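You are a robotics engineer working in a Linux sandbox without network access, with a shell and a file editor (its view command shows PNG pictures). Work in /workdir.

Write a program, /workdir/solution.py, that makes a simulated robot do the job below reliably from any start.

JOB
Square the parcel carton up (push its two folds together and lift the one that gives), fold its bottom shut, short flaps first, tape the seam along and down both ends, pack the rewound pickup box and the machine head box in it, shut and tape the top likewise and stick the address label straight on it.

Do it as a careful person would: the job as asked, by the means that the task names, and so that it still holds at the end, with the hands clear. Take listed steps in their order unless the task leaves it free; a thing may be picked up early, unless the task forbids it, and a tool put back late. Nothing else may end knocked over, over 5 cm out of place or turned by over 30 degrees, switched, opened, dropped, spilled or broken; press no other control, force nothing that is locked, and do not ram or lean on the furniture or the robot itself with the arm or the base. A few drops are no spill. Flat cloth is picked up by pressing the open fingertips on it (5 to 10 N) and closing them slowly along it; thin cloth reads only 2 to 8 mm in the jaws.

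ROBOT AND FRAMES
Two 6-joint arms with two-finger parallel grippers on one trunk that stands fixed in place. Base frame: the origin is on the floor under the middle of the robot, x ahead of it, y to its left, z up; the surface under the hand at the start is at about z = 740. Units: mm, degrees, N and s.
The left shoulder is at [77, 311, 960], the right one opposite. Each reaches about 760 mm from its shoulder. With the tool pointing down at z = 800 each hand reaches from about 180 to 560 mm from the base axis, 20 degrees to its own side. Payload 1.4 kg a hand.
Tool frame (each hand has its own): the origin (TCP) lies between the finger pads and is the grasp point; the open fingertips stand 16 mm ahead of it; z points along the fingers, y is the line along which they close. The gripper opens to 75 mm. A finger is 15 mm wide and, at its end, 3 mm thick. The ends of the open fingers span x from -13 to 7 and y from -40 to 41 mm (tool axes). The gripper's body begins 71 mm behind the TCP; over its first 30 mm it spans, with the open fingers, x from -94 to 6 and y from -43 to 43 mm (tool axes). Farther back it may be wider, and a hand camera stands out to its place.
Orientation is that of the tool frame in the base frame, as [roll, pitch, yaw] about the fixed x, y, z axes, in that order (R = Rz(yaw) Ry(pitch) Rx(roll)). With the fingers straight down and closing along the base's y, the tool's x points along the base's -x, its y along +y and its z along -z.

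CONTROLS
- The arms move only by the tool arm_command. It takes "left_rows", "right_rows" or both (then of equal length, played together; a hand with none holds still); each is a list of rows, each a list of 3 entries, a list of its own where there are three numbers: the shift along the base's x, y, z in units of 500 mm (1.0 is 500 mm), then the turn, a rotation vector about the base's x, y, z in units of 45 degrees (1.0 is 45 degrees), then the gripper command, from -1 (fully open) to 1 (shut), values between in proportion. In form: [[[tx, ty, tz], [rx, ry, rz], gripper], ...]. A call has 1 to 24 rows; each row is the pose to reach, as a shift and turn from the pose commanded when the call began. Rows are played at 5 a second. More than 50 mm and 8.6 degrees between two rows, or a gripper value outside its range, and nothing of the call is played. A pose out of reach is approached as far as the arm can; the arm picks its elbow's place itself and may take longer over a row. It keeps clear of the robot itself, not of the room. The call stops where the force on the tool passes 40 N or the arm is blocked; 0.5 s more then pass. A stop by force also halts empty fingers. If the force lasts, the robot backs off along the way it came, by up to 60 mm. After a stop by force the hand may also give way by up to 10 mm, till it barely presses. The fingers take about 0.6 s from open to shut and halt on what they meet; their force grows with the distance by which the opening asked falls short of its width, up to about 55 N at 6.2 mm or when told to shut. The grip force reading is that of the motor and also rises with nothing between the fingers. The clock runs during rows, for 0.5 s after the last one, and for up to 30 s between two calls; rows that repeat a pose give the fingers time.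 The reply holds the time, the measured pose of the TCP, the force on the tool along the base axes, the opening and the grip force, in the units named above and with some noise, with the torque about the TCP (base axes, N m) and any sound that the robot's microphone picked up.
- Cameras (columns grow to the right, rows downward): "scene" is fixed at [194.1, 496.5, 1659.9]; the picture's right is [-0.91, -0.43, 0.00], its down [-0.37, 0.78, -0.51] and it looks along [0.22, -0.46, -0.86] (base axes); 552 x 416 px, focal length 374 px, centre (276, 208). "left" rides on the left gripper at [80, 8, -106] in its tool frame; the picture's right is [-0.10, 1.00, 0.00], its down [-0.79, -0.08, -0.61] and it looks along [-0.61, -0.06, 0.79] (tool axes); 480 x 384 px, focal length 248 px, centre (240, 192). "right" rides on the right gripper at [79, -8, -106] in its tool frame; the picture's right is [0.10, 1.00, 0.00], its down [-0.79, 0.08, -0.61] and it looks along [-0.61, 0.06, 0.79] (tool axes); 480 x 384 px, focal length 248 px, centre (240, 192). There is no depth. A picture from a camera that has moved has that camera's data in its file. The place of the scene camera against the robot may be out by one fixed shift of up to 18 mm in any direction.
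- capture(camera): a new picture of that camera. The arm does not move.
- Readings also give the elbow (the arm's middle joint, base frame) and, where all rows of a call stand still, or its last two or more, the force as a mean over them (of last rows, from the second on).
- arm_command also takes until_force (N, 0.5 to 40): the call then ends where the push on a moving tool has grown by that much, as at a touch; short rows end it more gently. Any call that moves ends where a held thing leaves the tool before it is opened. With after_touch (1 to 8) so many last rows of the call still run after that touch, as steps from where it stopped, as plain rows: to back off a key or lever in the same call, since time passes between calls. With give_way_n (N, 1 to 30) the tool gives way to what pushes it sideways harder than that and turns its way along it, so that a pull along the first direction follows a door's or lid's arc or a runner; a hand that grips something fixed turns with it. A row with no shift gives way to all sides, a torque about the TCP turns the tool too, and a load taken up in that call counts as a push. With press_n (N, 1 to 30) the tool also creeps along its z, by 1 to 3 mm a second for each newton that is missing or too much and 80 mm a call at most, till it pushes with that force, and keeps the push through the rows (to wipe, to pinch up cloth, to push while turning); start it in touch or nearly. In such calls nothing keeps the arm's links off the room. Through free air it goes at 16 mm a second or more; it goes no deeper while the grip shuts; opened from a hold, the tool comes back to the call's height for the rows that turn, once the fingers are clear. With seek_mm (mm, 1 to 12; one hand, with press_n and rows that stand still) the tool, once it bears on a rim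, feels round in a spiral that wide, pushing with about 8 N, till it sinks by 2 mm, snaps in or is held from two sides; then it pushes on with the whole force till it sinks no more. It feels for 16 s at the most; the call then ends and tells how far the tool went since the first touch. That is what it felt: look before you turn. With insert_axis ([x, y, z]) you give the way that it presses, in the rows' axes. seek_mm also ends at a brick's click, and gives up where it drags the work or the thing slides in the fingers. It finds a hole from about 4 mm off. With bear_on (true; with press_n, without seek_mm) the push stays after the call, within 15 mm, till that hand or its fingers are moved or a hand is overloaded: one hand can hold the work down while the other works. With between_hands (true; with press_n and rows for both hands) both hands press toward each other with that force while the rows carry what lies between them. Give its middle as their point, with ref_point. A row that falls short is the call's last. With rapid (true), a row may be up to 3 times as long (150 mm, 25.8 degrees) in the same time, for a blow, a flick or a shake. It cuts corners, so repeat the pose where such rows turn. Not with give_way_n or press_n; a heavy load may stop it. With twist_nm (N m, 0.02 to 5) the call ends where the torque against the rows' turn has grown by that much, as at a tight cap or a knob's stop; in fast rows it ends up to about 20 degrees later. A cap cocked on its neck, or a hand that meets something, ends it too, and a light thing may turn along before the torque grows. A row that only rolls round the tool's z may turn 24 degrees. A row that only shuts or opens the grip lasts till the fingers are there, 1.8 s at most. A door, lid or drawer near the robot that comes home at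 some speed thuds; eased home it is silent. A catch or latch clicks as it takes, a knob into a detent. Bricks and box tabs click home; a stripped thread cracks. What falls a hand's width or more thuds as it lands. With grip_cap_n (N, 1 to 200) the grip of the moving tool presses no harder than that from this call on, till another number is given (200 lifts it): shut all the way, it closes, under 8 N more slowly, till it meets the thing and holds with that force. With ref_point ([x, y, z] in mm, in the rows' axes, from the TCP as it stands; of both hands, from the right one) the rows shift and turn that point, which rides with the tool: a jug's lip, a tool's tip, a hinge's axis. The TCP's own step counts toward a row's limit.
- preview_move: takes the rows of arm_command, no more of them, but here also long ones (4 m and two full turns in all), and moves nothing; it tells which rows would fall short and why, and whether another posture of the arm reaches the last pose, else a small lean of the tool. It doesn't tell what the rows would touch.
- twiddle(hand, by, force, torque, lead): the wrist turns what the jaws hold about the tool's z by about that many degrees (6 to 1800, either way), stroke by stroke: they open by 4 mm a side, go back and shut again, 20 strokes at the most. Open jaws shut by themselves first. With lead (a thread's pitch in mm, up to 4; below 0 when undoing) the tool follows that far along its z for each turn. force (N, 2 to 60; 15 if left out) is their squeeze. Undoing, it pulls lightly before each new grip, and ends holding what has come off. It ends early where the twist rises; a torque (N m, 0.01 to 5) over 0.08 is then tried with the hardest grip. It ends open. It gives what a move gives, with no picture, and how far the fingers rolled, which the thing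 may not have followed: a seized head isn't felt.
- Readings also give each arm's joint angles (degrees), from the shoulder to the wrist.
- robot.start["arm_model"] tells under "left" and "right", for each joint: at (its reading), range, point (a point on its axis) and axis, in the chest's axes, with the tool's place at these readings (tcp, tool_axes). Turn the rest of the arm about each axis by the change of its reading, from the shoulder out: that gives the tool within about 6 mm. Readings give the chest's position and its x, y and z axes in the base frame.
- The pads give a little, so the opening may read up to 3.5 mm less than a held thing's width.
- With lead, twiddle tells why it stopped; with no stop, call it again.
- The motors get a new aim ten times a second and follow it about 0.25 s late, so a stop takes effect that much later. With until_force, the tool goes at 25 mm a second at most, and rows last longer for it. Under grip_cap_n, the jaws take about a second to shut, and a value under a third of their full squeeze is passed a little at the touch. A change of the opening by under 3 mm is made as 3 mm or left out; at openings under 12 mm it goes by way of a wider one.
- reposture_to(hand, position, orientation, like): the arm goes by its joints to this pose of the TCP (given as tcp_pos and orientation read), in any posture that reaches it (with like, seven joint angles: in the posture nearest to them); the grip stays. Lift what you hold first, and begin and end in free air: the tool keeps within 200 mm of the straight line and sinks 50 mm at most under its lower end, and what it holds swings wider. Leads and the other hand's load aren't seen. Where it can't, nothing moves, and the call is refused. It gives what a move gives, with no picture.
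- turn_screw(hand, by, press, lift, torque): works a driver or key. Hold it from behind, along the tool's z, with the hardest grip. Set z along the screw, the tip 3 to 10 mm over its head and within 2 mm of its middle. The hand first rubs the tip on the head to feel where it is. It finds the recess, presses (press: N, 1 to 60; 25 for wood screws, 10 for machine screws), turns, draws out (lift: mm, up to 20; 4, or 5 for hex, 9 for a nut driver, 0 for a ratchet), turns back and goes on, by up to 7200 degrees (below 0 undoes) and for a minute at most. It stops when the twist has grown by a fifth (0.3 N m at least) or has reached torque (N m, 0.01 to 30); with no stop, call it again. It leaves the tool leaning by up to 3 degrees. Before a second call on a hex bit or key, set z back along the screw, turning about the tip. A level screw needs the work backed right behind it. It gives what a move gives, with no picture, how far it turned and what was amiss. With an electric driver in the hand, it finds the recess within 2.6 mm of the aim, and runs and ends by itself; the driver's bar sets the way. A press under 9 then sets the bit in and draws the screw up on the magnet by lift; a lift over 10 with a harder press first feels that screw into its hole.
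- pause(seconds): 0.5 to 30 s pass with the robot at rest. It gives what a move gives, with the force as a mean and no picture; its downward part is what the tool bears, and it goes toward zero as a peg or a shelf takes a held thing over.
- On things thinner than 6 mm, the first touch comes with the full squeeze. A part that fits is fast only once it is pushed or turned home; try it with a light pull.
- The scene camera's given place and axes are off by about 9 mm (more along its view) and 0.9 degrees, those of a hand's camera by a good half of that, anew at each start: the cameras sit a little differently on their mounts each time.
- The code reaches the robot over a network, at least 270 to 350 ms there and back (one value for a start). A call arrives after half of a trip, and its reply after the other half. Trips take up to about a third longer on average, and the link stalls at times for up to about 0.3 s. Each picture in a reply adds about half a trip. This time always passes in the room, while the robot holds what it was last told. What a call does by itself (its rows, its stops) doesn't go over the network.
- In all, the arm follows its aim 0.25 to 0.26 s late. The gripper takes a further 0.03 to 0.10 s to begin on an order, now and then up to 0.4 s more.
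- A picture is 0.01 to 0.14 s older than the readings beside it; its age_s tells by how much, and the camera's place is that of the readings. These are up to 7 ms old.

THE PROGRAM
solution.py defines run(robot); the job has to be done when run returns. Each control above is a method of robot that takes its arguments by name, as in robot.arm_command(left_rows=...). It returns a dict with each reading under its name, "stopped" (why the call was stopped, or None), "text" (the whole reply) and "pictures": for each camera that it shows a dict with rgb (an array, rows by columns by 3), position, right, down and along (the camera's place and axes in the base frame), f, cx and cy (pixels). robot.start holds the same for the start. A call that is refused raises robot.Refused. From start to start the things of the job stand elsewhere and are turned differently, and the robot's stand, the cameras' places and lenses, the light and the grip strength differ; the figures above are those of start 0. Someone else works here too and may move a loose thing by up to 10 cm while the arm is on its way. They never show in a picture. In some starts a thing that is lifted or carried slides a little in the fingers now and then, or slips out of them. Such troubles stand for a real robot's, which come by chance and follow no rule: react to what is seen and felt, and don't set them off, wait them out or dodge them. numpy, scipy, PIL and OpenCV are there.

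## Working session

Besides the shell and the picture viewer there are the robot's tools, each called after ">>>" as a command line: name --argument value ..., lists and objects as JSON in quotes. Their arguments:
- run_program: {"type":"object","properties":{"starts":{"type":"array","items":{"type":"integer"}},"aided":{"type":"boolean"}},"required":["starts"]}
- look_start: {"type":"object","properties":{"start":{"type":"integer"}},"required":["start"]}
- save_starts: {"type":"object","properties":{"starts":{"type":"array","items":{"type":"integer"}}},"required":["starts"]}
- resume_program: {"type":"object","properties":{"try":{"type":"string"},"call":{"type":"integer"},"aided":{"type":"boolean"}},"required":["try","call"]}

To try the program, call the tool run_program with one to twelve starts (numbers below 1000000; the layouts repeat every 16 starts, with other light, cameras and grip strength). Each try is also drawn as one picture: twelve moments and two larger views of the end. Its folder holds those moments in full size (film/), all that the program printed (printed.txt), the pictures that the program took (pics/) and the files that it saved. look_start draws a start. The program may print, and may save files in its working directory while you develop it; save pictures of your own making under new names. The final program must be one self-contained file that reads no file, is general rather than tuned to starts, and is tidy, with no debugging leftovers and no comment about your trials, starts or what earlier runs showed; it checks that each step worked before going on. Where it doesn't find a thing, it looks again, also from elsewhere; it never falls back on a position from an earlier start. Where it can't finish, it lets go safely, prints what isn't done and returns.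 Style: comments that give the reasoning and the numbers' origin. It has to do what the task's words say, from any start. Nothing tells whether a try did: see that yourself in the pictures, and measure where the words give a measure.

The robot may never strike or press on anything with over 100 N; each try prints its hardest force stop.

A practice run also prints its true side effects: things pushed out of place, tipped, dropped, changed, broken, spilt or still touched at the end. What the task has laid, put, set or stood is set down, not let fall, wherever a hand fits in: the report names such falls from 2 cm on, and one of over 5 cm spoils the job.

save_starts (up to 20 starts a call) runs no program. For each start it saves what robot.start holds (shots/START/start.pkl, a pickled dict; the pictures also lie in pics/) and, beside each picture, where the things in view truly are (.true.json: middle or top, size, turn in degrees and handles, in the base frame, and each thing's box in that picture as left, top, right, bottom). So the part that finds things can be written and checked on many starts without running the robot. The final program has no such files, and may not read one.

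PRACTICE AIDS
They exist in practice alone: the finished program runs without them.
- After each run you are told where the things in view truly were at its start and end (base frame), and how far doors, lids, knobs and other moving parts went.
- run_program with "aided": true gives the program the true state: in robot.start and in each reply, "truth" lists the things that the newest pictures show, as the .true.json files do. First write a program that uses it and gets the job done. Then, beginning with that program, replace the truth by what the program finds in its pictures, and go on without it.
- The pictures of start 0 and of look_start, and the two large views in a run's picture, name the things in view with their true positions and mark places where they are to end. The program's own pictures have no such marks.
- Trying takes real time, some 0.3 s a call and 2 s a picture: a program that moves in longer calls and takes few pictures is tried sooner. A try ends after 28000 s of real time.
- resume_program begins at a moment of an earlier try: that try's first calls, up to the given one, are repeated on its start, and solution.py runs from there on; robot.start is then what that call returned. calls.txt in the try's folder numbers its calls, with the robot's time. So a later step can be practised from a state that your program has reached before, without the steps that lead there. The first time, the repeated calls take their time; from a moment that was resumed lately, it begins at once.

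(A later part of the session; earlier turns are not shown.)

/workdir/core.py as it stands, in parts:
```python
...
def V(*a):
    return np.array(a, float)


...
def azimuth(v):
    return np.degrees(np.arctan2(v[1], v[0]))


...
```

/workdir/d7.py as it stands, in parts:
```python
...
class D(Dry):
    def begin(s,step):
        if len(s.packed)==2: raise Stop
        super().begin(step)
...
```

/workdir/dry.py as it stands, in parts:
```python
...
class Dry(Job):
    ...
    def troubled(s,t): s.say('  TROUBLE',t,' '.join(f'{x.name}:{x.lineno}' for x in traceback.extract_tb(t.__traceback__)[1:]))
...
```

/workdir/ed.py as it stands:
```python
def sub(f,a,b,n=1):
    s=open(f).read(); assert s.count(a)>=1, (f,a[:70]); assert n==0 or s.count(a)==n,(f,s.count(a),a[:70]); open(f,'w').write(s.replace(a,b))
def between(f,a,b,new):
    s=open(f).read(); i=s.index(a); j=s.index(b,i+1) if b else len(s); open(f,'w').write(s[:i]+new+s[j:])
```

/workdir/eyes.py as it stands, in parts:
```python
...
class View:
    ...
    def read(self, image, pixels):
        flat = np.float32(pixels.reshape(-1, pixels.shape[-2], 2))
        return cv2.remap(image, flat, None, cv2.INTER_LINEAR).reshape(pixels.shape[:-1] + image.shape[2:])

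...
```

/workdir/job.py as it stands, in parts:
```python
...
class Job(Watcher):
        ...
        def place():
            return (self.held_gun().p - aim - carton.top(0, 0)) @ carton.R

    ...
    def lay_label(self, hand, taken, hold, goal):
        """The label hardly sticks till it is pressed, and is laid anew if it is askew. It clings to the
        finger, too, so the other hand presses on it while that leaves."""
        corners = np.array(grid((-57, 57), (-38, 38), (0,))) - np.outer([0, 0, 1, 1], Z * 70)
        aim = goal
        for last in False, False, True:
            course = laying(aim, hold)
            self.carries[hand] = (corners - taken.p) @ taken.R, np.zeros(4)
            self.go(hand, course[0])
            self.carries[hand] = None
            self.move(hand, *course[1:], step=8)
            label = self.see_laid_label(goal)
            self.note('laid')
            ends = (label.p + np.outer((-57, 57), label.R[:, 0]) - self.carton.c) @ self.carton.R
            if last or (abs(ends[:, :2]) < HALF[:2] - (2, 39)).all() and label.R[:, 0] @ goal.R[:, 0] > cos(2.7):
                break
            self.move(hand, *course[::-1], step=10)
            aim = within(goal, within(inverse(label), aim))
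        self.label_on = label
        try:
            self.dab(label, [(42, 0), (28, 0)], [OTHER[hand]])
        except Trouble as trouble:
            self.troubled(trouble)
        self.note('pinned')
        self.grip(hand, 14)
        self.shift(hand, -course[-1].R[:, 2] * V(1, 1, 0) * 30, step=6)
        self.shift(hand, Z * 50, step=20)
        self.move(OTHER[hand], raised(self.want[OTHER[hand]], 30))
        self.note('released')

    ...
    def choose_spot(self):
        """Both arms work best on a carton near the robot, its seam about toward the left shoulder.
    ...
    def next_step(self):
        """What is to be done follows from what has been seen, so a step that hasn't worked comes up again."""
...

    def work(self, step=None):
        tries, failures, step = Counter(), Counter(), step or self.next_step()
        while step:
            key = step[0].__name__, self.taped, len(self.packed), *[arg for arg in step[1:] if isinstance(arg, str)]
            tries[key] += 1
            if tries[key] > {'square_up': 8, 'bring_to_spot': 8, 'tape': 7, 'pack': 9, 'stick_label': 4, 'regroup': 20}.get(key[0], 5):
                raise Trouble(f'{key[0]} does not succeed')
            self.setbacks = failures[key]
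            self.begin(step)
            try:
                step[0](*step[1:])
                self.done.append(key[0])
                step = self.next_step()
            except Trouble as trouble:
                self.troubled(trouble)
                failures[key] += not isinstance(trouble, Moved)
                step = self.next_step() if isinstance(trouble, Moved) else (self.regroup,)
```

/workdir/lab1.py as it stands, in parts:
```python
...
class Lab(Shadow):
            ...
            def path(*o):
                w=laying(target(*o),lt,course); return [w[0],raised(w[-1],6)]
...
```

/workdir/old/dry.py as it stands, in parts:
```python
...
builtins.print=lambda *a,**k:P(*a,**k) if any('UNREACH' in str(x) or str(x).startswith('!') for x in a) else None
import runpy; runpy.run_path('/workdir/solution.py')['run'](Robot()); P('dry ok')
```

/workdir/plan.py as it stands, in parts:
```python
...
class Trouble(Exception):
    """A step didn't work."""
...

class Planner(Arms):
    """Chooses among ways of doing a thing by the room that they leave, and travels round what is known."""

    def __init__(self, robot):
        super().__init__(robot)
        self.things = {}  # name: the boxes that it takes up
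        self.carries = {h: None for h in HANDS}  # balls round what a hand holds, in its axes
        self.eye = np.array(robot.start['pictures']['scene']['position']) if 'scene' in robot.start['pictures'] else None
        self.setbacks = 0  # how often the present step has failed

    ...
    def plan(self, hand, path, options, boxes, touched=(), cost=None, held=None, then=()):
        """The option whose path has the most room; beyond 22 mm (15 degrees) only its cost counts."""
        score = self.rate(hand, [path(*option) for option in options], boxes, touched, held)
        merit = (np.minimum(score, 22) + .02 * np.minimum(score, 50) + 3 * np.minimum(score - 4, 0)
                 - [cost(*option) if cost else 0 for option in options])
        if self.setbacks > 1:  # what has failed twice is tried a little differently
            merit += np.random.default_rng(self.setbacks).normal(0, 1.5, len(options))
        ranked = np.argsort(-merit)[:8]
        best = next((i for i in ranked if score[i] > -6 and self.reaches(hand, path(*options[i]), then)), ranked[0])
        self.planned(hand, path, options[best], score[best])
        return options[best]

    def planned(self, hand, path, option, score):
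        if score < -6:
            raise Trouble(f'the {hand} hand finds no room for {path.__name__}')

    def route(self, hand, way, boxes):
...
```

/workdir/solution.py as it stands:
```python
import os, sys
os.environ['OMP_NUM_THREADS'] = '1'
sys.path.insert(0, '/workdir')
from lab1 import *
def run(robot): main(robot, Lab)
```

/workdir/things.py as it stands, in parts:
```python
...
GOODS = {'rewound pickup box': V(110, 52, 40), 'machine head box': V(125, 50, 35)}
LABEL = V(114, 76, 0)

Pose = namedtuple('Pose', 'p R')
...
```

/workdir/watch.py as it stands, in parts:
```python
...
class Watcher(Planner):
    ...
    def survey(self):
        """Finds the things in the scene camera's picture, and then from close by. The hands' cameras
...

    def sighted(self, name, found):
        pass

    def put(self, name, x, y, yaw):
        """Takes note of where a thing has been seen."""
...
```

```bash
cd /workdir; export OMP_NUM_THREADS=1; python - <<'E'
from ed import *
sub('job.py','''            except Trouble as trouble:
                self.troubled(trouble)
                failures[key] +=''','''            except Exception as trouble:  # a fit that breaks down or a refused call is a failed step, too
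                self.troubled(trouble)
                failures[key] +=''')
s=open('job.py').read()
s+='''
    def give_up(self):
        """Sets down what is held, takes the hands away as far as that can be done, and tells what is left."""
        self.holding = False
        for action in self.let_go_safely, *[functools.partial(self.park, hand, self.eye - Z) for hand in HANDS]:
            try:
                action()
            except Exception as trouble:
                self.troubled(trouble)
        parts = {'squaring the carton up': self.carton, 'shutting and taping its bottom': self.checked > 0,
                 **{f'packing the {name}': name in self.packed for name in GOODS},
                 'shutting and taping its top': self.checked > 1, 'sticking the label on': 'press_label' in self.done,
                 'putting the tape gun back': self.gun_home is None}
        print('Not done:', '; '.join(part for part, done in parts.items() if not done))


def run(robot):
    job = Job(robot)
    try:
        job.survey()
        job.choose_spot()
        job.work()
    except Exception as trouble:
        print(f'Giving up: {trouble}')
        job.give_up()
    else:
        print('The parcel is packed, taped and labelled.')
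'''
open('job.py','w').write(s)
E
cat > build.py <<'E'
"""joins the modules into solution.py, without the logger's hooks"""
import re
HEAD='''"""Squares a flat parcel carton up, shuts and tapes its bottom, packs two boxes, shuts and tapes
its top, and labels it.

The things are found by fitting models of their faces to the pictures, and the same fits correct
the cameras' places and the arms' readings. Each grip is chosen among many by the room and reach
that it leaves. The next step always follows from what was last seen or felt, so one that hasn't
worked comes up again. Units are mm, degrees and N, in the base frame unless another is named.
"""
'''
parts=[]
for f in 'core things eyes plan watch job'.split():
    s=open(f+'.py').read(); s=re.sub(r'^from (core|things|eyes|plan|watch) import \*\n+','',s); parts.append(s.strip('\n'))
s=HEAD+'\n\n\n'.join(parts)+'\n'
def one(a,b):
    global s
    assert s.count(a)==1,(a,s.count(a)); s=s.replace(a,b)
s=re.sub(r'^ *self\.(note|sighted)\(.*\)\n','',s,flags=re.M)
one('''    def sighted(self, name, found):
        pass

''','')
one(" if 'scene' in robot.start['pictures'] else None",'')
one('''        self.planned(hand, path, options[best], score[best])
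        return options[best]

    def planned(self, hand, path, option, score):
        if score < -6:
            raise Trouble(f'the {hand} hand finds no room for {path.__name__}')
''','''        if score[best] < -6:
            raise Trouble(f'the {hand} hand finds no room for {path.__name__}')
        return options[best]
''')
one('def work(self, step=None):','def work(self):'); one('step or self.next_step()','self.next_step()')
one('self.begin(step)',"""print(f"{self.reply['time']:.0f} s:", key[0].replace('_', ' '), *key[3:])""")
s=s.replace('self.troubled(trouble)',"print(f'    {trouble}')")
open('solution.py','w').write(s)
compile(s,'solution.py','exec'); print(len(s.split('\n')),'lines')
E
python build.py; python -m pyflakes solution.py 2>/dev/null | head; python - <<'E'
import ast,re,collections
s=open('/workdir/solution.py').read(); t=ast.parse(s)
top=[n.name for n in t.body if isinstance(n,(ast.FunctionDef,ast.ClassDef))]+[x.id for n in t.body if isinstance(n,ast.Assign) for tg in n.targets for x in ast.walk(tg) if isinstance(x,ast.Name)]
print('dups',[k for k,v in collections.Counter(top).items() if v>1])
meth=[m.name for n in t.body if isinstance(n,ast.ClassDef) for m in n.body if isinstance(m,ast.FunctionDef)]
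print('unused',[n for n in top+meth if len(re.findall(r'\b'+n+r'\b',s))<2])
attrs=set(re.findall(r'self\.(\w+)',s)); print('once',[a for a in attrs if len(re.findall(r'\b'+a+r'\b',s))<2])
for fn in ast.walk(t):
    if isinstance(fn,ast.FunctionDef):
        st={x.id for x in ast.walk(fn) if isinstance(x,ast.Name) and isinstance(x.ctx,ast.Store)}; ld={x.id for x in ast.walk(fn) if isinstance(x,ast.Name) and isinstance(x.ctx,ast.Load)}
        if st-ld-{'_'}: print(fn.name,st-ld)
print(max(map(len,s.split('\n'))), sum(len(l)>130 for l in s.split('\n')))
E
sed -n '/# -* the tape gun/,/# -* the label/p' solution.py
```

```text
2786 lines
dups []
unused ['run', 'LABEL', 'exerted']
once []
146 17
    # ------------------------------------------------------------ the tape gun

    def gun_way(self, gun, force=0 * Z):
        hand = within(gun, self.hold)
        return Way(*hand, 0, wrench(force, gun.p - hand.p))

    def held_gun(self):
        return within(Pose(*self.pose('right')), inverse(self.hold))

    def take_gun(self, grip):
        self.go('right', backed(Way(*within(self.gun, grip), 60), 60))
        self.confirm('gun', 'right')
        way = Way(*within(self.gun, grip), 60)
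        self.move('right', backed(way, 60), backed(way, -3), step=15)
        self.settle('right')
        self.grip('right', 0)
        hold = within(inverse(self.gun), Pose(*self.pose('right')))
        self.hold = Pose(V(hold.p[0], grip.p[1], hold.p[2]), grip.R)
        self.carry('right', 'gun', 22, GUN_BALLS, GUN_WEIGHT, GUN_MIDDLE)
        self.gun_home, self.sag = self.gun_home or self.gun, 0
        self.shift('right', Z * 35, step=10)

    def carry(self, hand, name, width, balls, newtons, middle):
        """Checks the grip, and from now on allows for the thing's size and weight."""
        if not -6 < self.opening(hand) - width < 5:
            self.lost.add(name)
            raise Trouble(f'the {hand} hand has missed the {name}')
        self.held[hand], self.load[hand] = name, (newtons, (middle - self.hold.p) @ self.hold.R)
        self.carries[hand] = (balls[:, :3] - self.hold.p) @ self.hold.R, balls[:, 3]
        self.things.pop(name, None)
        self.landmarks.pop(name, None)

    def unload(self, hand, pose):
        """Takes note that what the hand has carried now lies here."""
        name = self.held[hand]
        self.held[hand], self.load[hand], self.carries[hand] = None, (0.0, 0 * Z), None
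        self.put(name, *pose.p[:2], azimuth(pose.R[:, 0]))
        del self.landmarks[name]

    def put_gun(self, gun):
        way = self.gun_way(gun)
        self.go('right', raised(way, 35))
        self.move('right', raised(way, 8), raised(way, -2), step=7)
        self.unload('right', gun)
        self.move('right', way, way)
        self.grip('right', 60)
        self.move('right', backed(way, 65, 60), step=20)
        self.look_at('gun', 'right')

    def rate_gun(self, grip, *places):
        ways = [Way(*within(gun, grip), 60) for gun in places]
        return self.rate('right', [ways + [backed(way, 60) for way in ways]], self.room('gun'))[0]

    def move_gun(self, goal):
        self.take_gun(max([*CARRYING, TAPING], key=lambda grip: min(self.rate_gun(grip, self.gun, goal), 15)))
        self.put_gun(goal)

    def turn_gun(self):
        """The wrist can hold the gun to the seam only with the camera toward its nose, and can't
        take it like that as it lies. So the gun is first turned to lie across the arm."""
        carrying = next((grip for grip in CARRYING if ik('right', *within(self.gun, grip))[1] > 16), CARRYING[-1])
        handle, flat = within(self.gun, carrying).p, self.best_pushes('gun')[2]
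        spare = [Box(self.spot, Rz(self.seam), (227, 157, 400)),
                 Box(flat.p + flat.R @ V(243, 0, 0), flat.R, (80, 200, 400))]

        def laid(dx, dy, yaw):
            return Pose(handle + V(dx, dy, 0) - Rz(yaw) @ carrying.p, Rz(yaw))

        def turning(*option):
            return [Way(*within(laid(*option), grip), 60) for grip in (carrying, TAPING)]

        def cost(dx, dy, yaw):
            gun = laid(dx, dy, yaw)
            balls = gun.p + GUN_BALLS[:, :3] @ gun.R.T
            return (np.hypot(dx, dy) / 40 + max(20 - clearance(balls, GUN_BALLS[:, 3], self.room('gun'), 0), 0) * 2
                    + max(80 - clearance(balls, GUN_BALLS[:, 3], spare, 0), 0)
                    + max(self.edge + 15 - balls[0, 0], 0))

        options = grid(range(-100, 61, 20), range(-220, 61, 20), range(-20, 91, 10))
        self.gun_rest = laid(*self.plan('right', turning, options, self.room('gun'), cost=cost))
        self.take_gun(carrying)
        self.put_gun(self.gun_rest)

    def straddle(self, newtons, up=0, lean=0, opening=50):
        """The left hand, open, on both long flaps; when it leans, on the far one alone."""
        R = exp(self.carton.R[:, 0] * lean) @ tool(azimuth(-self.carton.R[:, 0]), 42)
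        tip = V(0, -opening / 2 * np.sign(R[:, 1] @ self.carton.R[:, 1]), 16)
        way = at_tip(self.carton.top(60, -21, up), R, -Z * newtons, opening, tip)
        return way if lean else way._replace(push=wrench(-Z * newtons, R @ TIP))

    def tape(self):
        """Takes the gun, lays a strip and puts the gun down. A strip that breaks off is laid anew."""
        if not self.held['right']:
            self.take_gun(TAPING)
        if self.seam_held:
            self.go('right', self.gun_way(taping(self.carton, -170, 40, 80)))
            self.find('carton', ['left'])
            self.go('left', self.straddle(0, 35))
            self.move('left', self.straddle(0), self.straddle(16), step=10)
        self.stretch = .1
        try:
            self.lay_strip()
        except Trouble:
            self.leave_seam()
            raise
        self.stretch, self.holding = .06, False
        self.taped += 1
        self.put_gun(self.gun_rest)

    def check_strip(self):
        """Where the tape doesn't show, a second strip is laid over the first."""
        self.find('carton')
        if min(self.strip_contrast(hand) for hand in HANDS) < .08 and self.relaid < 3:
            self.relaid, self.taped, self.holding = self.relaid + 1, self.taped - 1, True
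            for hand in HANDS:
                self.park(hand, self.carton.c)
        self.checked = self.taped

    def leave_seam(self):
        """Drawn well away, the tape tears off."""
        gun = self.held_gun()
        along = (gun.p - self.carton.c) @ self.carton.R[:, 0]
        if self.opening('right') > 10:
            away = self.carton.R[:, 0] * np.sign(along) * 30 * (abs(along) > 105)
            self.move('right', Way(self.pose('right')[0] + away, push=FREE), step=15)
        if self.seam_held:
            self.move('left', Way(push=FREE))
            self.move('left', raised(self.want['left'], 30), step=15)
            self.park('left', self.carton.c)
        if self.opening('right') > 10:
            self.shift('right', Z * max((self.carton.top(0, 0, 90) - gun.p)[2], 0), step=20)

    def lay_strip(self):
        """Up the right end, along the seam and down the left end, while the left hand holds the carton.
        The tape sticks under 5 N, and tears if the roller skips some 30 mm."""
        self.look_at('carton', 'left')
        carton, t = self.carton, self.carton.R[:, 0]
        side, end = cross(Z, t), HALF[0] + CARD / 2 + ROLLER
        aim = Z * self.sag

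        def at(along, up, tilt, force=0 * Z):
            gun = taping(carton, along, up, tilt)
            return self.gun_way(Pose(gun.p + aim, gun.R), force)

        def place():
            return (self.held_gun().p - aim - carton.top(0, 0)) @ carton.R

        def roll(*ways, astray=32):
            stopped = self.against('right', ways)
            wanted = within(Pose(*self.want['right'][:2]), inverse(self.hold)).p
            if stopped or np.linalg.norm(self.held_gun().p - wanted) > astray or np.linalg.norm(aim) > 50:
                raise Trouble('the roller has left the seam')

        def align():
            aside = self.tape_aside(self.held_gun())
            if aside is not None:
                aim[:] -= side * ((aside + aim) @ side)

        self.go('right', at(-end - 30, -55, 80))
        align()
        self.sounds = []
        roll(at(-end - 15, -55, 80))
        roll(at(-end, -55, 80), at(-end, -55, 80, t * 6.5))
        wall = t * (place()[0] + end)
        aim += wall
        roll(at(-end, -32, 80, t * 6.5 + Z))
        self.heard('snap')  # half way down a wall the tape may break off and start anew, on the bottom strip's end
        roll(at(-end, -18, 80, t * 6.5 + Z))
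        if not self.heard('rip'):
            raise Trouble('the tape does not stick')
        # The roller may bear down only once it is over the corner.
        roll(at(-end, -8, 79, t * 5 + Z), at(-end, 3, 78, t * 3 + Z), astray=55)
        while place()[0] < -end + 11:
            roll(at(-end + 6, ROLLER + 2, 76, t * 2), at(-end + 12, ROLLER + 1, 75, t * 1.5), astray=55)
            aim += (t + Z) * 3 * (place()[0] < -end + 11)
        roll(at(-end + 15, ROLLER, 74, t - Z * 2), at(-end + 15, ROLLER, 74, t - Z * 6))
        aim += Z * (place()[2] - ROLLER) - wall * .7
        self.sag = np.clip(aim[2], -20, 20)  # the gun may have tipped in the jaws
        roll(at(-75, ROLLER, 72, t - Z * 5.5), at(-40, ROLLER, 70, t - Z * 5.5))
        if not self.heard('rip'):
            raise Trouble('the tape does not stick')
        align()

        # The tape now holds the flaps, and the left hand makes way: it holds the carton down beside the seam.
        self.seam_held = True
        ahead = [at(along, up, tilt, force) for along, up, tilt, force in
                 [(-40, ROLLER, 70, -Z * 5), (20, ROLLER, 60, -Z * 5), (70, ROLLER, 48, -Z * 5), (100, ROLLER, 42, -Z * 4),
                  (end + 6, ROLLER, 41, t - Z * 4), (end, -55, 37, -t * 6), (end + 30, -58, 70, 0 * Z)]]
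        guns = [box for way in ahead for box in gun_boxes(within(Pose(*way[:2]), inverse(self.hold)))]

        def pressing(along, off, az, tilt, roll):
            return [at_tip(carton.top(along, -off, up), tool(az, tilt, roll), -Z * 16 * (not up)) for up in (30, 0)]

        options = grid((0, 25, 50), (58,), range(-135, -59, 15), (35, 45, 55, 65), range(-120, 61, 30))
        option = self.plan('left', pressing, options, self.room('carton') + guns + grown(self.arm('right', *ahead), 8),
                           [carton.block(CARD)], lambda along, off, az, tilt, roll: along / 8 + tilt / 20, then=ahead)
        above, press = pressing(*option)
        self.move('left', Way(push=FREE))
        self.move('left', raised(self.want['left'], 30), step=15)
        self.go('left', above)
        self.move('left', press._replace(push=FREE), press, step=10)

        roll(*[at(along, ROLLER, tilt, t - Z * 5.5) for along, tilt in [(0, 64), (40, 55), (75, 47)]])
        roll(at(90, ROLLER, 43, t - Z * 4))
        # The far corner is felt for: there the roller drops, on an arc about the wrist. Pressed to
        # the wall before it touches, it would swing back up on that arc.
        aim += Z * (place()[2] - ROLLER)
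        for along in np.arange(97, end + 30, 6):
            roll(*[at(along, ROLLER, 41, t - Z * 4)] * 2, astray=55)
            if place()[2] < ROLLER - 6:
                break
        aim += t * (along - 2 - (end - ROLLER))
        roll(at(end + 10, -13, 39), at(end - 2, -13, 38))
        for newtons in 1.5, 3, 6:
            roll(at(end - 2 * (newtons < 2), -13, 37, -t * newtons))
            aim += t * (place()[0] - end) - Z * max(place()[2] + 13, 0)
        roll(at(end, -32, 37, -t * 6 - Z))
        torn = self.heard('snap')
        roll(at(end, -44, 37, -t * 6 - Z), at(end, -52, 37, -t * 6), at(end, -52, 37, -t * 6))
        self.heard('snap')
        # Raising the handle brings the blade down on the tape.
        for tilt in 46, 53, 60, 68:
            roll(at(end, -52, tilt, -t * 6))
            if self.heard('snap'):
                break
        roll(at(end, -52, tilt), at(end + 40, -52, tilt))
        if torn:
            raise Trouble('the tape has torn')
        self.move('left', Way(push=FREE))
        self.move('left', above, step=15)
        self.park('left', carton.c)
        self.move('right', at(end + 40, 60, tilt), at(0, 80, 75), step=25)

    # ------------------------------------------------------------ packing

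    def take_box(self, hand, name, grip):
        self.go(hand, self.taking(hand, self.goods[name], grip)[0])
        self.confirm(name, hand)
        self.move(hand, *self.taking(hand, self.goods[name], grip)[:2], step=12)
        self.settle(hand)
        self.grip(hand, GOODS[name][1] - 8)
        self.hold = box_grip(*grip[:4])  # a box that is taken aslant comes straight in the jaws
        corners = np.array(grid((-.5, .5), (-.5, .5), (-1, 0), (0,))) * (*GOODS[name], 0)
        self.carry(hand, name, GOODS[name][1], corners, BOX_WEIGHT, corners.mean(0)[:3])
        self.move(hand, Way(self.taking(hand, self.goods[name], grip)[2].p), step=15)

    def put_box(self, hand, course, opening=75):
        """Lowers the box till it is felt to stand. Friction alone keeps the hand up to 5 mm off its aim."""
        ways = [Way(*within(box, self.hold), self.want[hand].opening, FREE) for box in course]
        way = ways[-1]
        self.go(hand, ways[0])
        self.move(hand, *ways[:-1], raised(way, 20), step=18)
        for depth in 13, 24, 35:
            self.move(hand, raised(way, -depth), step=6)
            if self.error(hand)[0][2] > 8:
                break
        # It may have slid by 20 mm in the fingers; the other box is 35 mm high.
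        height = self.pose(hand)[0][2] - way.p[2]
        if abs(height) > 26:
            self.move(hand, *ways[-2::-1], step=15)
            raise Trouble(f'the {self.held[hand]} does not come to stand')
        self.unload(hand, course[-1])
        self.move(hand, *[raised(way, min(height, 0) - 4)] * 2)
        self.grip(hand, opening)
        self.move(hand, raised(way, 30, opening), step=10)
        self.move(hand, *[w._replace(opening=opening) for w in ways[-2::-1]], step=20)

    def taking(self, hand, box, grip):
        """Over the box, at it, and lifted. Upward the reach gets shorter, so the hand draws in a little."""
        way = Way(*within(box, box_grip(*grip)), 75)
        inward = unit((BASE[hand] - way.p) * V(1, 1, 0))
        return [backed(way, 36), way, way._replace(p=way.p + Z * 28 + inward * 4)]

    def rate_taking(self, name, hand, grip, places=None):
        paths = [self.taking(hand, box, grip) for box in places or [self.goods[name]]]
        return np.minimum(self.rate(hand, paths, self.room(name, 'board'), self.things['board']), 20)

    def packing_course(self, name, hold, end, tip):
        """The box on its way in. The hand, 194 mm long with its camera, must keep between
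        the short flaps; it may lean toward the middle, off the long wall."""
        size, (P, radii) = GOODS[name], hand_points('right', 60)
        x = (hold.p + P @ hold.R.T)[:, 0]
        middle = (max(size[0] / 2, (x + radii).max()) + min(-size[0] / 2, (x - radii).min())) / 2
        return [Pose(self.carton.at(-middle * cos(end), self.beside * k, size[2] + CARD + 5 - HALF[2] + up),
                     self.carton.R @ exp(X * tip * k) @ Rz(end))
                for up, k in [(184, .3), (125, .45), (62, 1), (0, 1)]]

    def pack(self):
        """Puts in the box that is easier to take. The first one, tipped, comes to lie at the far wall."""
        tips = range(-24, 25 if self.packed else -7, 4)
        boxes, turns = self.room('carton', *GOODS), grid((0, 180), tips)

        def card():
            """A flap that leans in gives way to the hand."""
            return self.carton.walls() + [self.carton.flap_box(side, min(angle, 0)) for side, angle in self.flaps.items()]

        def packing(name, hold, *turn):
            return [Way(*within(box, hold), 60) for box in self.packing_course(name, hold, *turn)]

        def ease(name, hand, grip):
            return max((self.rate_taking(name, hand, (*grip, aslant))[0] - abs(aslant) / 3, aslant)
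                       for aslant in (0, -10, 10))

        def packers(name):
            """The hands and grips that have about the most room in the carton, with that room."""
            room = {(hand, grip): self.rate(hand, [packing(name, box_grip(*grip), *turn) for turn in turns], boxes, card()).max()
                    for hand, grip in grid(HANDS, PACKING_GRIPS)}
            return {packer: score for packer, score in room.items() if score > min(max(room.values()), 6) - 3}

        self.things['carton'] = self.card()
        rooms = {name: packers(name) for name in reversed(GOODS) if name not in self.packed}
        eases = {name: max(ease(name, *packer)[0] for packer in room) for name, room in rooms.items()}
        name = max(rooms, key=lambda name: (name in self.fetched, min(eases[name], 12)))
        just_fetched = self.done[-1] == 'pack' and name in self.fetched
        if eases[name] < (0 if just_fetched else 9) or self.setbacks % 3 == 2 and not just_fetched:
            self.fetched.add(name)
            return self.bring_near(name, rooms[name])
        hand, grip = max(rooms[name], key=lambda packer: min(ease(name, *packer)[0], 15) + min(rooms[name][packer], 10) - packer[1][0] / 10)
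        _, hold, end, tip = self.plan(hand, packing, [(name, box_grip(*grip), *turn) for turn in turns], boxes, card())
        score, aslant = ease(name, hand, grip)
        self.planned(hand, ease, (*grip, aslant), score)
        self.park(OTHER[hand], self.carton.c, self.goods[name].p,
                  ways=packing(name, hold, end, tip)[:1] + self.taking(hand, self.goods[name], grip))
        self.take_box(hand, name, (*grip, aslant))
        # Over the carton the box will hide it from the hand's camera, and the arm from the other one.
        self.look_at('carton')
        self.things['carton'] = self.card()
        self.go(hand, packing(name, hold, end, tip)[0]._replace(opening=None))
        self.hold = self.grip_on_box(hand, name, self.hold)
        option = self.plan(hand, packing, [(name, self.hold, end, tip) for tip in tips], boxes, card(),
                           lambda *option: abs(option[-1]) / 8)
        self.put_box(hand, self.packing_course(*option), GOODS[name][1] + 10)
        self.check_packed(name)

    def check_packed(self, name):
        """The box may lie hidden behind a wall; then it will do that the carton has stayed where it was."""
        before, self.goods[name] = self.carton.c, self.goods[name]._replace(p=self.carton.at(0, self.beside * 1.25, 0))
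        self.count_packed(name)
        self.find('carton')
        found = self.locate(name, [self.view('scene')], 40)[0]
        if found.inside > .65 and self.in_carton(V(*found.values[:2], 0)):
            self.goods[name] = self.goods[name]._replace(p=V(*found.values[:2], TABLE))
            self.count_packed(name)
        elif np.linalg.norm(self.carton.c - before) > 45:
            self.packed.remove(name)
            self.lost.add(name)
            raise Trouble(f'the {name} may have been put beside the carton')

    def count_packed(self, name):
        """The next box goes beside this one, with 12 mm between them for a finger."""
        self.packed += [name] * (name not in self.packed)
        self.things.pop(name, None)
        self.landmarks.pop(name, None)
        y = (self.goods[name].p - self.carton.c) @ self.carton.R[:, 1]
        self.beside = np.clip(y - 63 * np.sign(y), -38, 38)

    def bring_near(self, name, packers):
        """Sets a box down, on the table or the board, where one of these hands and grips can take it."""
        size, board = GOODS[name], self.things['board'][0]
        places = np.random.default_rng(self.setbacks).uniform((self.edge + 25, -220, 0), (680, 400, 360), (5000, 3))
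        axes = Rotation.from_euler('z', places[:, 2:], degrees=True).as_matrix()

        def corners(scale):
            outline = np.array(grid((-.5, 0, .5), (-.5, .5), (0,))) * size * (*scale, 0)
            return (places * V(1, 1, 0) + Z * (TABLE + 6))[:, None] + outline @ np.swapaxes(axes, 1, 2)

        on_board = box_distance(corners((.6, .9)), board).max(1) < 0
        outside = corners((1.15, 1.8)) + Z * 14 * on_board[:, None, None]
        free = (clearance(outside, 0, self.room(name), 0) > 5) & (corners((.6, 1))[..., 0].min(1) > self.edge)
        places = [Pose(V(x, y, TABLE + size[2] + board.size[2] * up), R)
                  for (x, y, _), R, up in zip(places[free], axes[free], on_board[free])]
        # Stretched beyond 500 mm, an arm is least sure of its place.
        then = np.max([self.rate_taking(name, hand, grip, places)
                       - [max(np.linalg.norm((box.p - BASE[hand])[:2]) - 500, 0) / 10 for box in places] for hand, grip in packers], 0)
        good = np.flatnonzero(then > then.max() - 8)
        places, then = [places[i] for i in good], then[good]

        def first(hand, grip):
            lean, _, along, _, aslant = grip
            return self.rate_taking(name, hand, grip)[0], abs(lean) / 12 + abs(along) / 10 + abs(aslant) / 3

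        def best_place(hand, grip):
            score, cost = first(hand, grip)
            there = np.minimum(then, self.rate_taking(name, hand, grip[:4], places))
            merit = (min(score, there.max()) + there - cost
                     - [np.linalg.norm(box.p - self.goods[name].p) / 150 for box in places])
            return merit.max(), min(score, there[merit.argmax()]), merit.argmax(), hand, grip

        options = grid(HANDS, grid((-15, 0, 15, 28, 40, 50), (0,), (0, -25), (0, 180), (0, -12, 12)))
        options.sort(key=lambda option: -np.subtract(*first(*option)))
        options = [(hand, grip) for hand, grip in options[:12]
                   if self.route(hand, self.taking(hand, self.goods[name], grip)[0], self.room()) is not None] or options
        _, score, place, hand, grip = max(best_place(*option) for option in options[:8])
        place = places[place]
        self.planned(hand, best_place, (*place.p, azimuth(place.R[:, 0]), *grip), score)
        self.park(OTHER[hand], self.goods[name].p, place.p, ways=self.taking(hand, place, grip))
        self.take_box(hand, name, grip)
        self.put_box(hand, [Pose(place.p + Z * 28, place.R), place])
        self.look_at(name, hand)

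    # ------------------------------------------------------------ the label
```

```bash
cd /workdir; export OMP_NUM_THREADS=1; python - <<'E'
from ed import *
sub('plan.py','''class Planner(Arms):''','''def insist(hand, room, purpose):
    """An overlap of 6 mm is within the reserve that the boxes round the things have."""
    if room < -6:
        raise Trouble(f'the {hand} hand finds no room for {purpose}')


class Planner(Arms):''')
sub('plan.py','''        if score < -6:
            raise Trouble(f'the {hand} hand finds no room for {path.__name__}')''','''        insist(hand, score, path.__name__)''')
sub('things.py','LABEL = V(114, 76, 0)\n','')
between('build.py',"one('''        self.planned(hand, path","one('def work","""one('''
    def planned(self, hand, path, option, score):
        insist(hand, score, path.__name__)
''','')
one('self.planned(hand, path, options[best], score[best])','insist(hand, score[best], path.__name__)')
one('self.planned(hand, ease, (*grip, aslant), score)',"insist(hand, score, f'taking the {name}')")
one('self.planned(hand, best_place, (*place.p, azimuth(place.R[:, 0]), *grip), score)',"insist(hand, score, f'fetching the {name}')")
s=re.sub(r'\\n    def exerted\\(.*?\\n\\n\\n','\\n\\n',s,count=1,flags=re.S)
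""")
sub('build.py',"""print(f'    {trouble}')""","""print(f'    {type(trouble).__name__}: {trouble}')""")
s=open('build.py').read()+'''
import ast,builtins
t=ast.parse(s); defined={m.name for n in ast.walk(t) if isinstance(n,ast.ClassDef) for m in n.body if isinstance(m,ast.FunctionDef)}|{x.attr for x in ast.walk(t) if isinstance(x,ast.Attribute) and isinstance(x.ctx,ast.Store)}
print('undefined attrs',{x.attr for x in ast.walk(t) if isinstance(x,ast.Attribute) and isinstance(x.value,ast.Name) and x.value.id in('self','job')}-defined)
names={x.id for x in ast.walk(t) if isinstance(x,ast.Name) and isinstance(x.ctx,ast.Store)}|{x.name for x in ast.walk(t) if isinstance(x,(ast.FunctionDef,ast.ClassDef,ast.alias,ast.ExceptHandler))}|{x.asname for x in ast.walk(t) if isinstance(x,ast.alias)}|{x.arg for x in ast.walk(t) if isinstance(x,ast.arg)}|set(dir(builtins))
print('undefined names',{x.id for x in ast.walk(t) if isinstance(x,ast.Name)}-names)
'''
open('build.py','w').write(s)
E
python build.py; sed -n '/^class Arms/,/# -* the things/p' solution.py | sed -n 20,200p; sed -n '/# -* following the things/,/def whereabouts/p' solution.py
```

```text
2780 lines
undefined attrs {'c', 'R', 'skew', 'foot'}
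undefined names set()

    def heard(self, sound):
        """How often this sound has come since it was last asked for."""
        count = self.sounds.count(sound)
        self.sounds = [other for other in self.sounds if other != sound]
        return count

    def reading(self, hand):
        R = Rotation.from_euler('xyz', self.reply[hand + '_orientation'], degrees=True).as_matrix()
        return np.array(self.reply[hand + '_tcp_pos'], float), R

    def pose(self, hand):
        p, R = fk(hand, ik(hand, *self.reading(hand))[0] + self.bias[hand][:6])
        return p + self.bias[hand][6:9], R

    def opening(self, hand):
        return self.reply[hand + '_opening']

    def weight(self, hand, R):
        newtons, middle = self.load[hand]
        return wrench(newtons * Z, R @ middle)

    def command(self, hand, way):
        q = ik(hand, way.p - self.bias[hand][6:9], way.R)[0] - self.bias[hand][:6]
        J = jacobian(hand, q)
        bend = J.T @ (way.push + self.weight(hand, way.R)) / STIFFNESS
        # The robot calls an arm blocked once its command lies some 75 mm from it.
        bend *= self.stretch / max(self.stretch, np.linalg.norm(J[:3] @ bend))
        return fk(hand, np.clip(q + np.degrees(bend), Q_MIN + 1, Q_MAX - 1))

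    def line(self, hand, ways, step=35, turn=7, start=None):
        """Rows along straight lines through these ways; what a way leaves out stays as it was."""
        rows, last = [], start or self.want[hand]
        for way in ways:
            way = fill(last, way)
            spin = log(way.R @ last.R.T)
            n = int(np.ceil(max(1, np.linalg.norm(way.p - last.p) / step, np.linalg.norm(spin) / turn,
                                np.linalg.norm(way.push[:3] - last.push[:3]) / 2.5)))
            for t in np.arange(1, n + 1) / n:
                rows.append(Way(last.p + (way.p - last.p) * t, exp(spin * t) @ last.R, way.opening,
                                last.push + (way.push - last.push) * t))
            last = way
        return rows

    def play(self, paths):
        """Plays rows for one hand or both together; returns why it was stopped, or None."""
        paths = {h: list(itertools.accumulate(rows, fill, initial=self.want[h]))[1:] for h, rows in paths.items()}
        n = max(len(rows) for rows in paths.values())
        steps, last = [], dict(self.sent)
        for i in range(n):
            ways = {h: rows[min(i, len(rows) - 1)] for h, rows in paths.items()}
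            poses = {h: self.command(h, way) for h, way in ways.items()}
            parts = int(np.ceil(max(max(1, np.linalg.norm(p - last[h][0]) / 48,
                                        np.linalg.norm(log(R @ last[h][1].T)) / 8.3)
                                    for h, (p, R) in poses.items())))
            for t in np.arange(1, parts + 1) / parts:
                steps.append({h: (last[h][0] + (p - last[h][0]) * t, blend(last[h][1], R, t), ways[h])
                              for h, (p, R) in poses.items()})
            last.update(poses)
        for i in range(0, len(steps), 24):
            chunk = steps[i:i + 24]
            rows = {h + '_rows': self.rows(h, [(*s[h][:2], s[h][2].opening) for s in chunk]) for h in paths}
            try:
                reply = self.call('arm_command', **rows)
            except self.robot.Refused as refusal:
                reply = {**self.call('pause', seconds=.5), 'stopped': str(refusal)}
            for h in paths:
                self.sent[h], self.want[h] = chunk[-1][h][:2], chunk[-1][h][2]
            if reply['stopped'] or 'as far as the arm can' in reply['text']:
                idle = {h: [self.want[h]] for h in HANDS if h not in paths and self.want[h].push.any()}
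                self.recover(paths)
                if idle:
                    self.play(idle)
                return reply['stopped'] or 'out of reach'
        return None

    def rows(self, hand, poses):
        p0, R0 = self.sent[hand]
        return [[((p - p0) / 500).tolist(), (log(R @ R0.T) / 45).tolist(), float(np.clip(1 - opening / 37.5, -1, 1))]
                for p, R, opening in poses]

    def reaches(self, hand, ways, then=()):
        """Asks the robot whether its own guard would let the hand take these ways, and then the other
        hand those. Three rows lead there, and don't count."""
        commands = [self.command(hand, fill(self.want[hand], way)) for way in ways[:12]]
        start, goal = ik(hand, *self.sent[hand])[0], ik(hand, *commands[0])[0]
        poses = {hand: list(zip(*fk(hand, start + (goal - start) * V(.25, .5, .75)[:, None]))) + commands}
        if then:
            other = OTHER[hand]
            poses[other] = [self.sent[other]] * len(poses[hand]) + [self.command(other, way) for way in then]
            poses[hand] += commands[-1:] * len(then)
        try:
            reply = self.call('preview_move', **{h + '_rows': self.rows(h, [(*c, 0) for c in poses[h]]) for h in poses})
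        except self.robot.Refused:
            return True
        return all(int(row) <= 3 for row in re.findall(r"row (\d+): the arm would meet", reply['text']))

    def recover(self, moving):
        """After a stop the commanded poses aren't told, so they are set anew to where the hands are."""
        for h in HANDS:
            self.want[h] = Way(*self.pose(h), self.want[h].opening, FREE)
            if not self.set_command(h, *self.reading(h)) and h in moving:
                # The motors' torque then shows it roughly.
                q = ik(h, *self.reading(h))[0]
                felt = np.r_[self.reply[h + '_contact_force'], self.reply[h + '_torque']]
                self.sent[h] = fk(h, q - np.degrees(jacobian(h, q).T @ felt / STIFFNESS))

    def set_command(self, hand, p, R):
        """Commands a pose outright. Near the other arm or the body the robot refuses that."""
        try:
            self.call('reposture_to', hand=hand, position=p.tolist(), like=self.reply[hand + '_joint angles'],
                      orientation=Rotation.from_matrix(R).as_euler('xyz', degrees=True).tolist())
        except self.robot.Refused:
            self.adrift.add(hand)
            return False
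        self.sent[hand] = p, R
        self.adrift.discard(hand)
        return True

    def move(self, hand, *ways, step=35, turn=7):
        return self.play({hand: self.line(hand, ways, step, turn)})

    def move_both(self, left, right, step=35, turn=7):
        return self.play({'left': self.line('left', left, step, turn),
                          'right': self.line('right', right, step, turn)})

    def shift(self, hand, by, step=35):
        return self.move(hand, Way(self.want[hand].p + by), step=step)

    def settle(self, hand):
        """Friction can stop a stretched arm 20 mm short, so it is sent on by what it lacks."""
        goal = self.want[hand].p
        for _ in range(3):
            lack = goal - self.pose(hand)[0]
            if np.linalg.norm(lack) > 7:
                self.shift(hand, unit(lack) * min(np.linalg.norm(lack), 10))

    def grip(self, hand, opening):
        return self.play({hand: [Way(opening=opening)] * 3})

    def error(self, hand):
        """How far the hand is from where it is wanted: shift (mm) and turn (degrees)."""
        (p, R), want = self.pose(hand), self.want[hand]
        return p - want.p, log(R @ want.R.T)


# ---------------------------------------------------------------- the things
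    # ------------------------------------------------------------ following the things

    def fit_carton(self, views, reach, carton, flaps):
        """Looks for the carton round where it is thought to be. Its values are its place and turn,
        the angle between its walls and those of its flaps."""
        def model(x, y, az, angle, *flaps):
            return carton_faces(posed(carton, x, y, az, angle), flaps)

        (x, y, z), angle, standing = carton.c, np.degrees(np.arccos(carton.skew)), carton.R[2, 2] > .5
        limp, open_ = carton.foot == ON_FLAPS and not standing, standing and min(flaps) < 80
        angles = (angle, 2.2, 25, 45, 65, 87) if limp and reach > 50 else (angle,)
        guesses = grid(azimuth(carton.R[:, 0]) + np.arange(-(reach // 18), reach // 18 + 1) * 6, angles, *zip(flaps))
        spread, scenery = (*LOOSE, 12 if limp else 3, *[7 if open_ else 1] * 4), self.scenery('carton')
        found = seek(views, model, guesses, z, V(x, y, 0), reach, spread, scenery)
        if not open_ or reach < 50:
            return found

        # A flap may stand far from where it was bent to. Seen edgewise it fits nearly anywhere, so that has to show clearly.
        values = found.values
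        for k, side in enumerate(SIDES, 4):
            tried = [values] + [np.where(np.arange(8) == k, angle, values) for angle in range(60 if side in self.creased else -72, 93, 4)]
            values = max(tried, key=lambda other: sum(view.evidence(model(*other), side) for view in found.views)
                         - min(abs(other[k] - flaps[k - 4]) / 6, 4))
        return fit(found.views, model, values, spread, None, scenery, (4, 3, 2, 2))

    def postures(self):
        """The carton and its flaps as they should be, and then as they would be if the last step has gone wrong."""
        if self.carton is None:
            middle = self.flat.p + self.flat.R[:, 0] * HALF[1] * cos(self.angle)
            return [(lying(*middle[:2], azimuth(-self.flat.R[:, 0]), self.angle, ON_FLAPS), (0, 0, 0, 0))]
        carton, az = self.carton, azimuth(self.carton.R[:, 0])
        own = carton, [self.flaps[side] for side in SIDES]
        if self.taped > 1 or self.packed:
            return [own]
        if carton.R[2, 2] > .5:
            return [own, (lying(*carton.c[:2], az, 90, ON_BOTTOM if self.taped else ON_FLAPS), (0, 0, 0, 0))]
        standing = Carton(V(*carton.c[:2], TABLE + self.upright), Rz(az), self.upright, 0.)
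        return [own, (standing, [90 * (self.taped and self.upright == ON_FLAPS)] * 4)]

    def locate(self, name, views, reach, any_posture=False):
        """Looks for a thing round where it is thought to be. Returns the fit, how far off that is,
        and the function that takes it for true."""
        pose = self.whereabouts(name)
        if name == 'carton':
            fits = []
            for carton, flaps in self.postures()[:None if any_posture else 1]:
                if not fits or fits[0][0].outline < .7:
                    fits.append((self.fit_carton(views, reach, carton, flaps), carton))
            found, carton = max(fits, key=lambda pair: merit(pair[0]))
            accept = functools.partial(self.put_carton, carton, *found.values)
        else:
            def box(x, y, yaw):
                return lying_box_faces(name, self.resting(name, x, y), x, y, yaw)

            model, turns, z = LOOKS[name]._replace(model=box, z=pose.p[2]) if name in GOODS else LOOKS[name]
            turns = azimuth(pose.R[:, 0]) + (V(-8, 0, 8) if reach < 50 else np.arange(-1, 1, 2 / len(turns)) * len(turns) * 5)
            found = seek(views, model, grid(turns), z, pose.p, reach, LOOSE, self.scenery(name))
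            accept = functools.partial(self.put, name, *found.values)
        x, y, yaw = found.values[:3]
        shift = middle_of(name, placed(x, y, pose.p[2], yaw)) - middle_of(name, pose)
        return found, np.linalg.norm([*shift[:2], 2 * wrap(yaw - azimuth(pose.R[:, 0]))]), accept

    def put_carton(self, carton, x, y, az, angle, *flaps):
        standing = carton.R[2, 2] > .5
        self.carton, self.flaps = posed(carton, x, y, az, angle), dict(zip(SIDES, np.multiply(flaps, standing)))
        self.flaps.update({side: max(self.flaps[side], 60) for side in self.creased if standing})
        if angle < 77 and carton.foot == ON_FLAPS and not standing:
            self.lay_flat(x, y, az + 180, angle if angle > 15 else 2)

    def look_at(self, name, *hands):
        """Looks at a thing from where the hands are. Returns how far it is from where it was thought to be."""
        views = [self.view(camera) for camera in ('scene', *hands)]
        sightings = [self.locate(name, views, 30)]
        near, off, _ = sightings[0]
        if near.seen < .15:
            return 0
        if off > 12 or near.outline < .55 or not sure(near, 25, 0):
            sightings.append(self.locate(name, views, 130))
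        for found, off, accept in sorted(sightings, key=lambda seen: -merit(seen[0])):
            if sure(found, 25, .15):
                accept()
                self.learn(found.views)
                return off
        if near.inside < .3:
            self.lost.add(name)
            raise Trouble(f'the {name} is not seen')
        return 0

    def confirm(self, name, *hands):
        """Someone may move a thing while the arm is on its way, so it is looked at just before it is touched."""
        if self.look_at(name, *hands) > 25:
            self.allow_for_carton()
            raise Moved(f'the {name} has been moved')

    def whereabouts(self, name):
```

```bash
cd /workdir; for d in runs/097_*; do echo $d $(grep -E "^DONE" $d/log.txt | cut -c1-14) $(grep "^==" $d/log.txt | tail -1 | cut -c1-50); done
```

```text
runs/097_start128 == regroup2 call 698 t1420 real 2591 | bB=90 bT=90
runs/097_start129 DONE t 1468.0 == move_gun3 call 725 t1444 real 2645 | bB=90 bT=9
runs/097_start130 DONE t 1282.0 == move_gun3 call 618 t1257 real 2359 | bB=90 bT=9
runs/097_start131 DONE t 1190.6 == move_gun3 call 588 t1166 real 2286 | bB=90 bT=9
runs/097_start132 DONE t 1425.3 == move_gun3 call 690 t1397 real 2530 | bB=90 bT=9
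runs/097_start133 DONE t 1320.3 == move_gun3 call 640 t1294 real 2430 | bB=90 bT=9
runs/097_start136 DONE t 1518.4 == move_gun3 call 684 t1489 real 2616 | bB=90 bT=9
runs/097_start137 DONE t 1223.7 == move_gun3 call 595 t1196 real 2221 | bB=90 bT=9
runs/097_start138 DONE t 1503.2 == move_gun3 call 722 t1480 real 2839 | bB=90 bT=9
runs/097_start140 DONE t 1597.5 == move_gun3 call 753 t1570 real 2902 | bB=90 bT=9
runs/097_start141 == regroup3 call 890 t1839 real 3019 | bB=90 bT=90
runs/097_start142 DONE t 1299.8 == move_gun3 call 597 t1270 real 2315 | bB=90 bT=9
```

```bash
cd /workdir; python - <<'E'
from ed import *
sub('job.py','''                raise Trouble(f'{key[0]} does not succeed')
''','''                raise Trouble(f'{key[0]} does not succeed')
            if self.reply['time'] > 2400:  # nearly twice what the steps take in all
                raise Trouble('too much has gone wrong')
''')
E
python build.py; cp solution.py old/solution_a.py; OMP_NUM_THREADS=1 python -c "import solution; print(solution.run)"; tail -62 solution.py | head -32
```

```text
2782 lines
undefined attrs {'c', 'skew', 'foot', 'R'}
undefined names set()
<function run at 0x7f15589956c0>
                self.move(hand, backed(raised(self.want[hand], 25), 25 * (not self.held[hand])), step=15)
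        for hand, name in self.held.items():
            if name in GOODS:
                self.put_box(hand, [Pose(self.goods[name].p + Z * 28, self.goods[name].R), self.goods[name]])
            elif name and not self.holding:
                self.put_gun(self.gun_home if self.checked == 2 and self.rate_gun(self.hold, self.gun_home) > 5 else self.gun_rest)

    def regroup(self):
        self.let_go_safely()
        for name in sorted(self.lost - {'carton'}):
            self.find(name, HANDS[self.holding:], 220)
            if name in GOODS and self.in_carton(self.goods[name].p):
                self.count_packed(name)
        if not self.holding:
            self.find('carton')

    def work(self):
        tries, failures, step = Counter(), Counter(), self.next_step()
        while step:
            key = step[0].__name__, self.taped, len(self.packed), *[arg for arg in step[1:] if isinstance(arg, str)]
            tries[key] += 1
            if tries[key] > {'square_up': 8, 'bring_to_spot': 8, 'tape': 7, 'pack': 9, 'stick_label': 4, 'regroup': 20}.get(key[0], 5):
                raise Trouble(f'{key[0]} does not succeed')
            if self.reply['time'] > 2400:  # nearly twice what the steps take in all
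                raise Trouble('too much has gone wrong')
            self.setbacks = failures[key]
            print(f"{self.reply['time']:.0f} s:", key[0].replace('_', ' '), *key[3:])
            try:
                step[0](*step[1:])
                self.done.append(key[0])
                step = self.next_step()
            except Exception as trouble:  # a fit that breaks down or a refused call is a failed step, too
```

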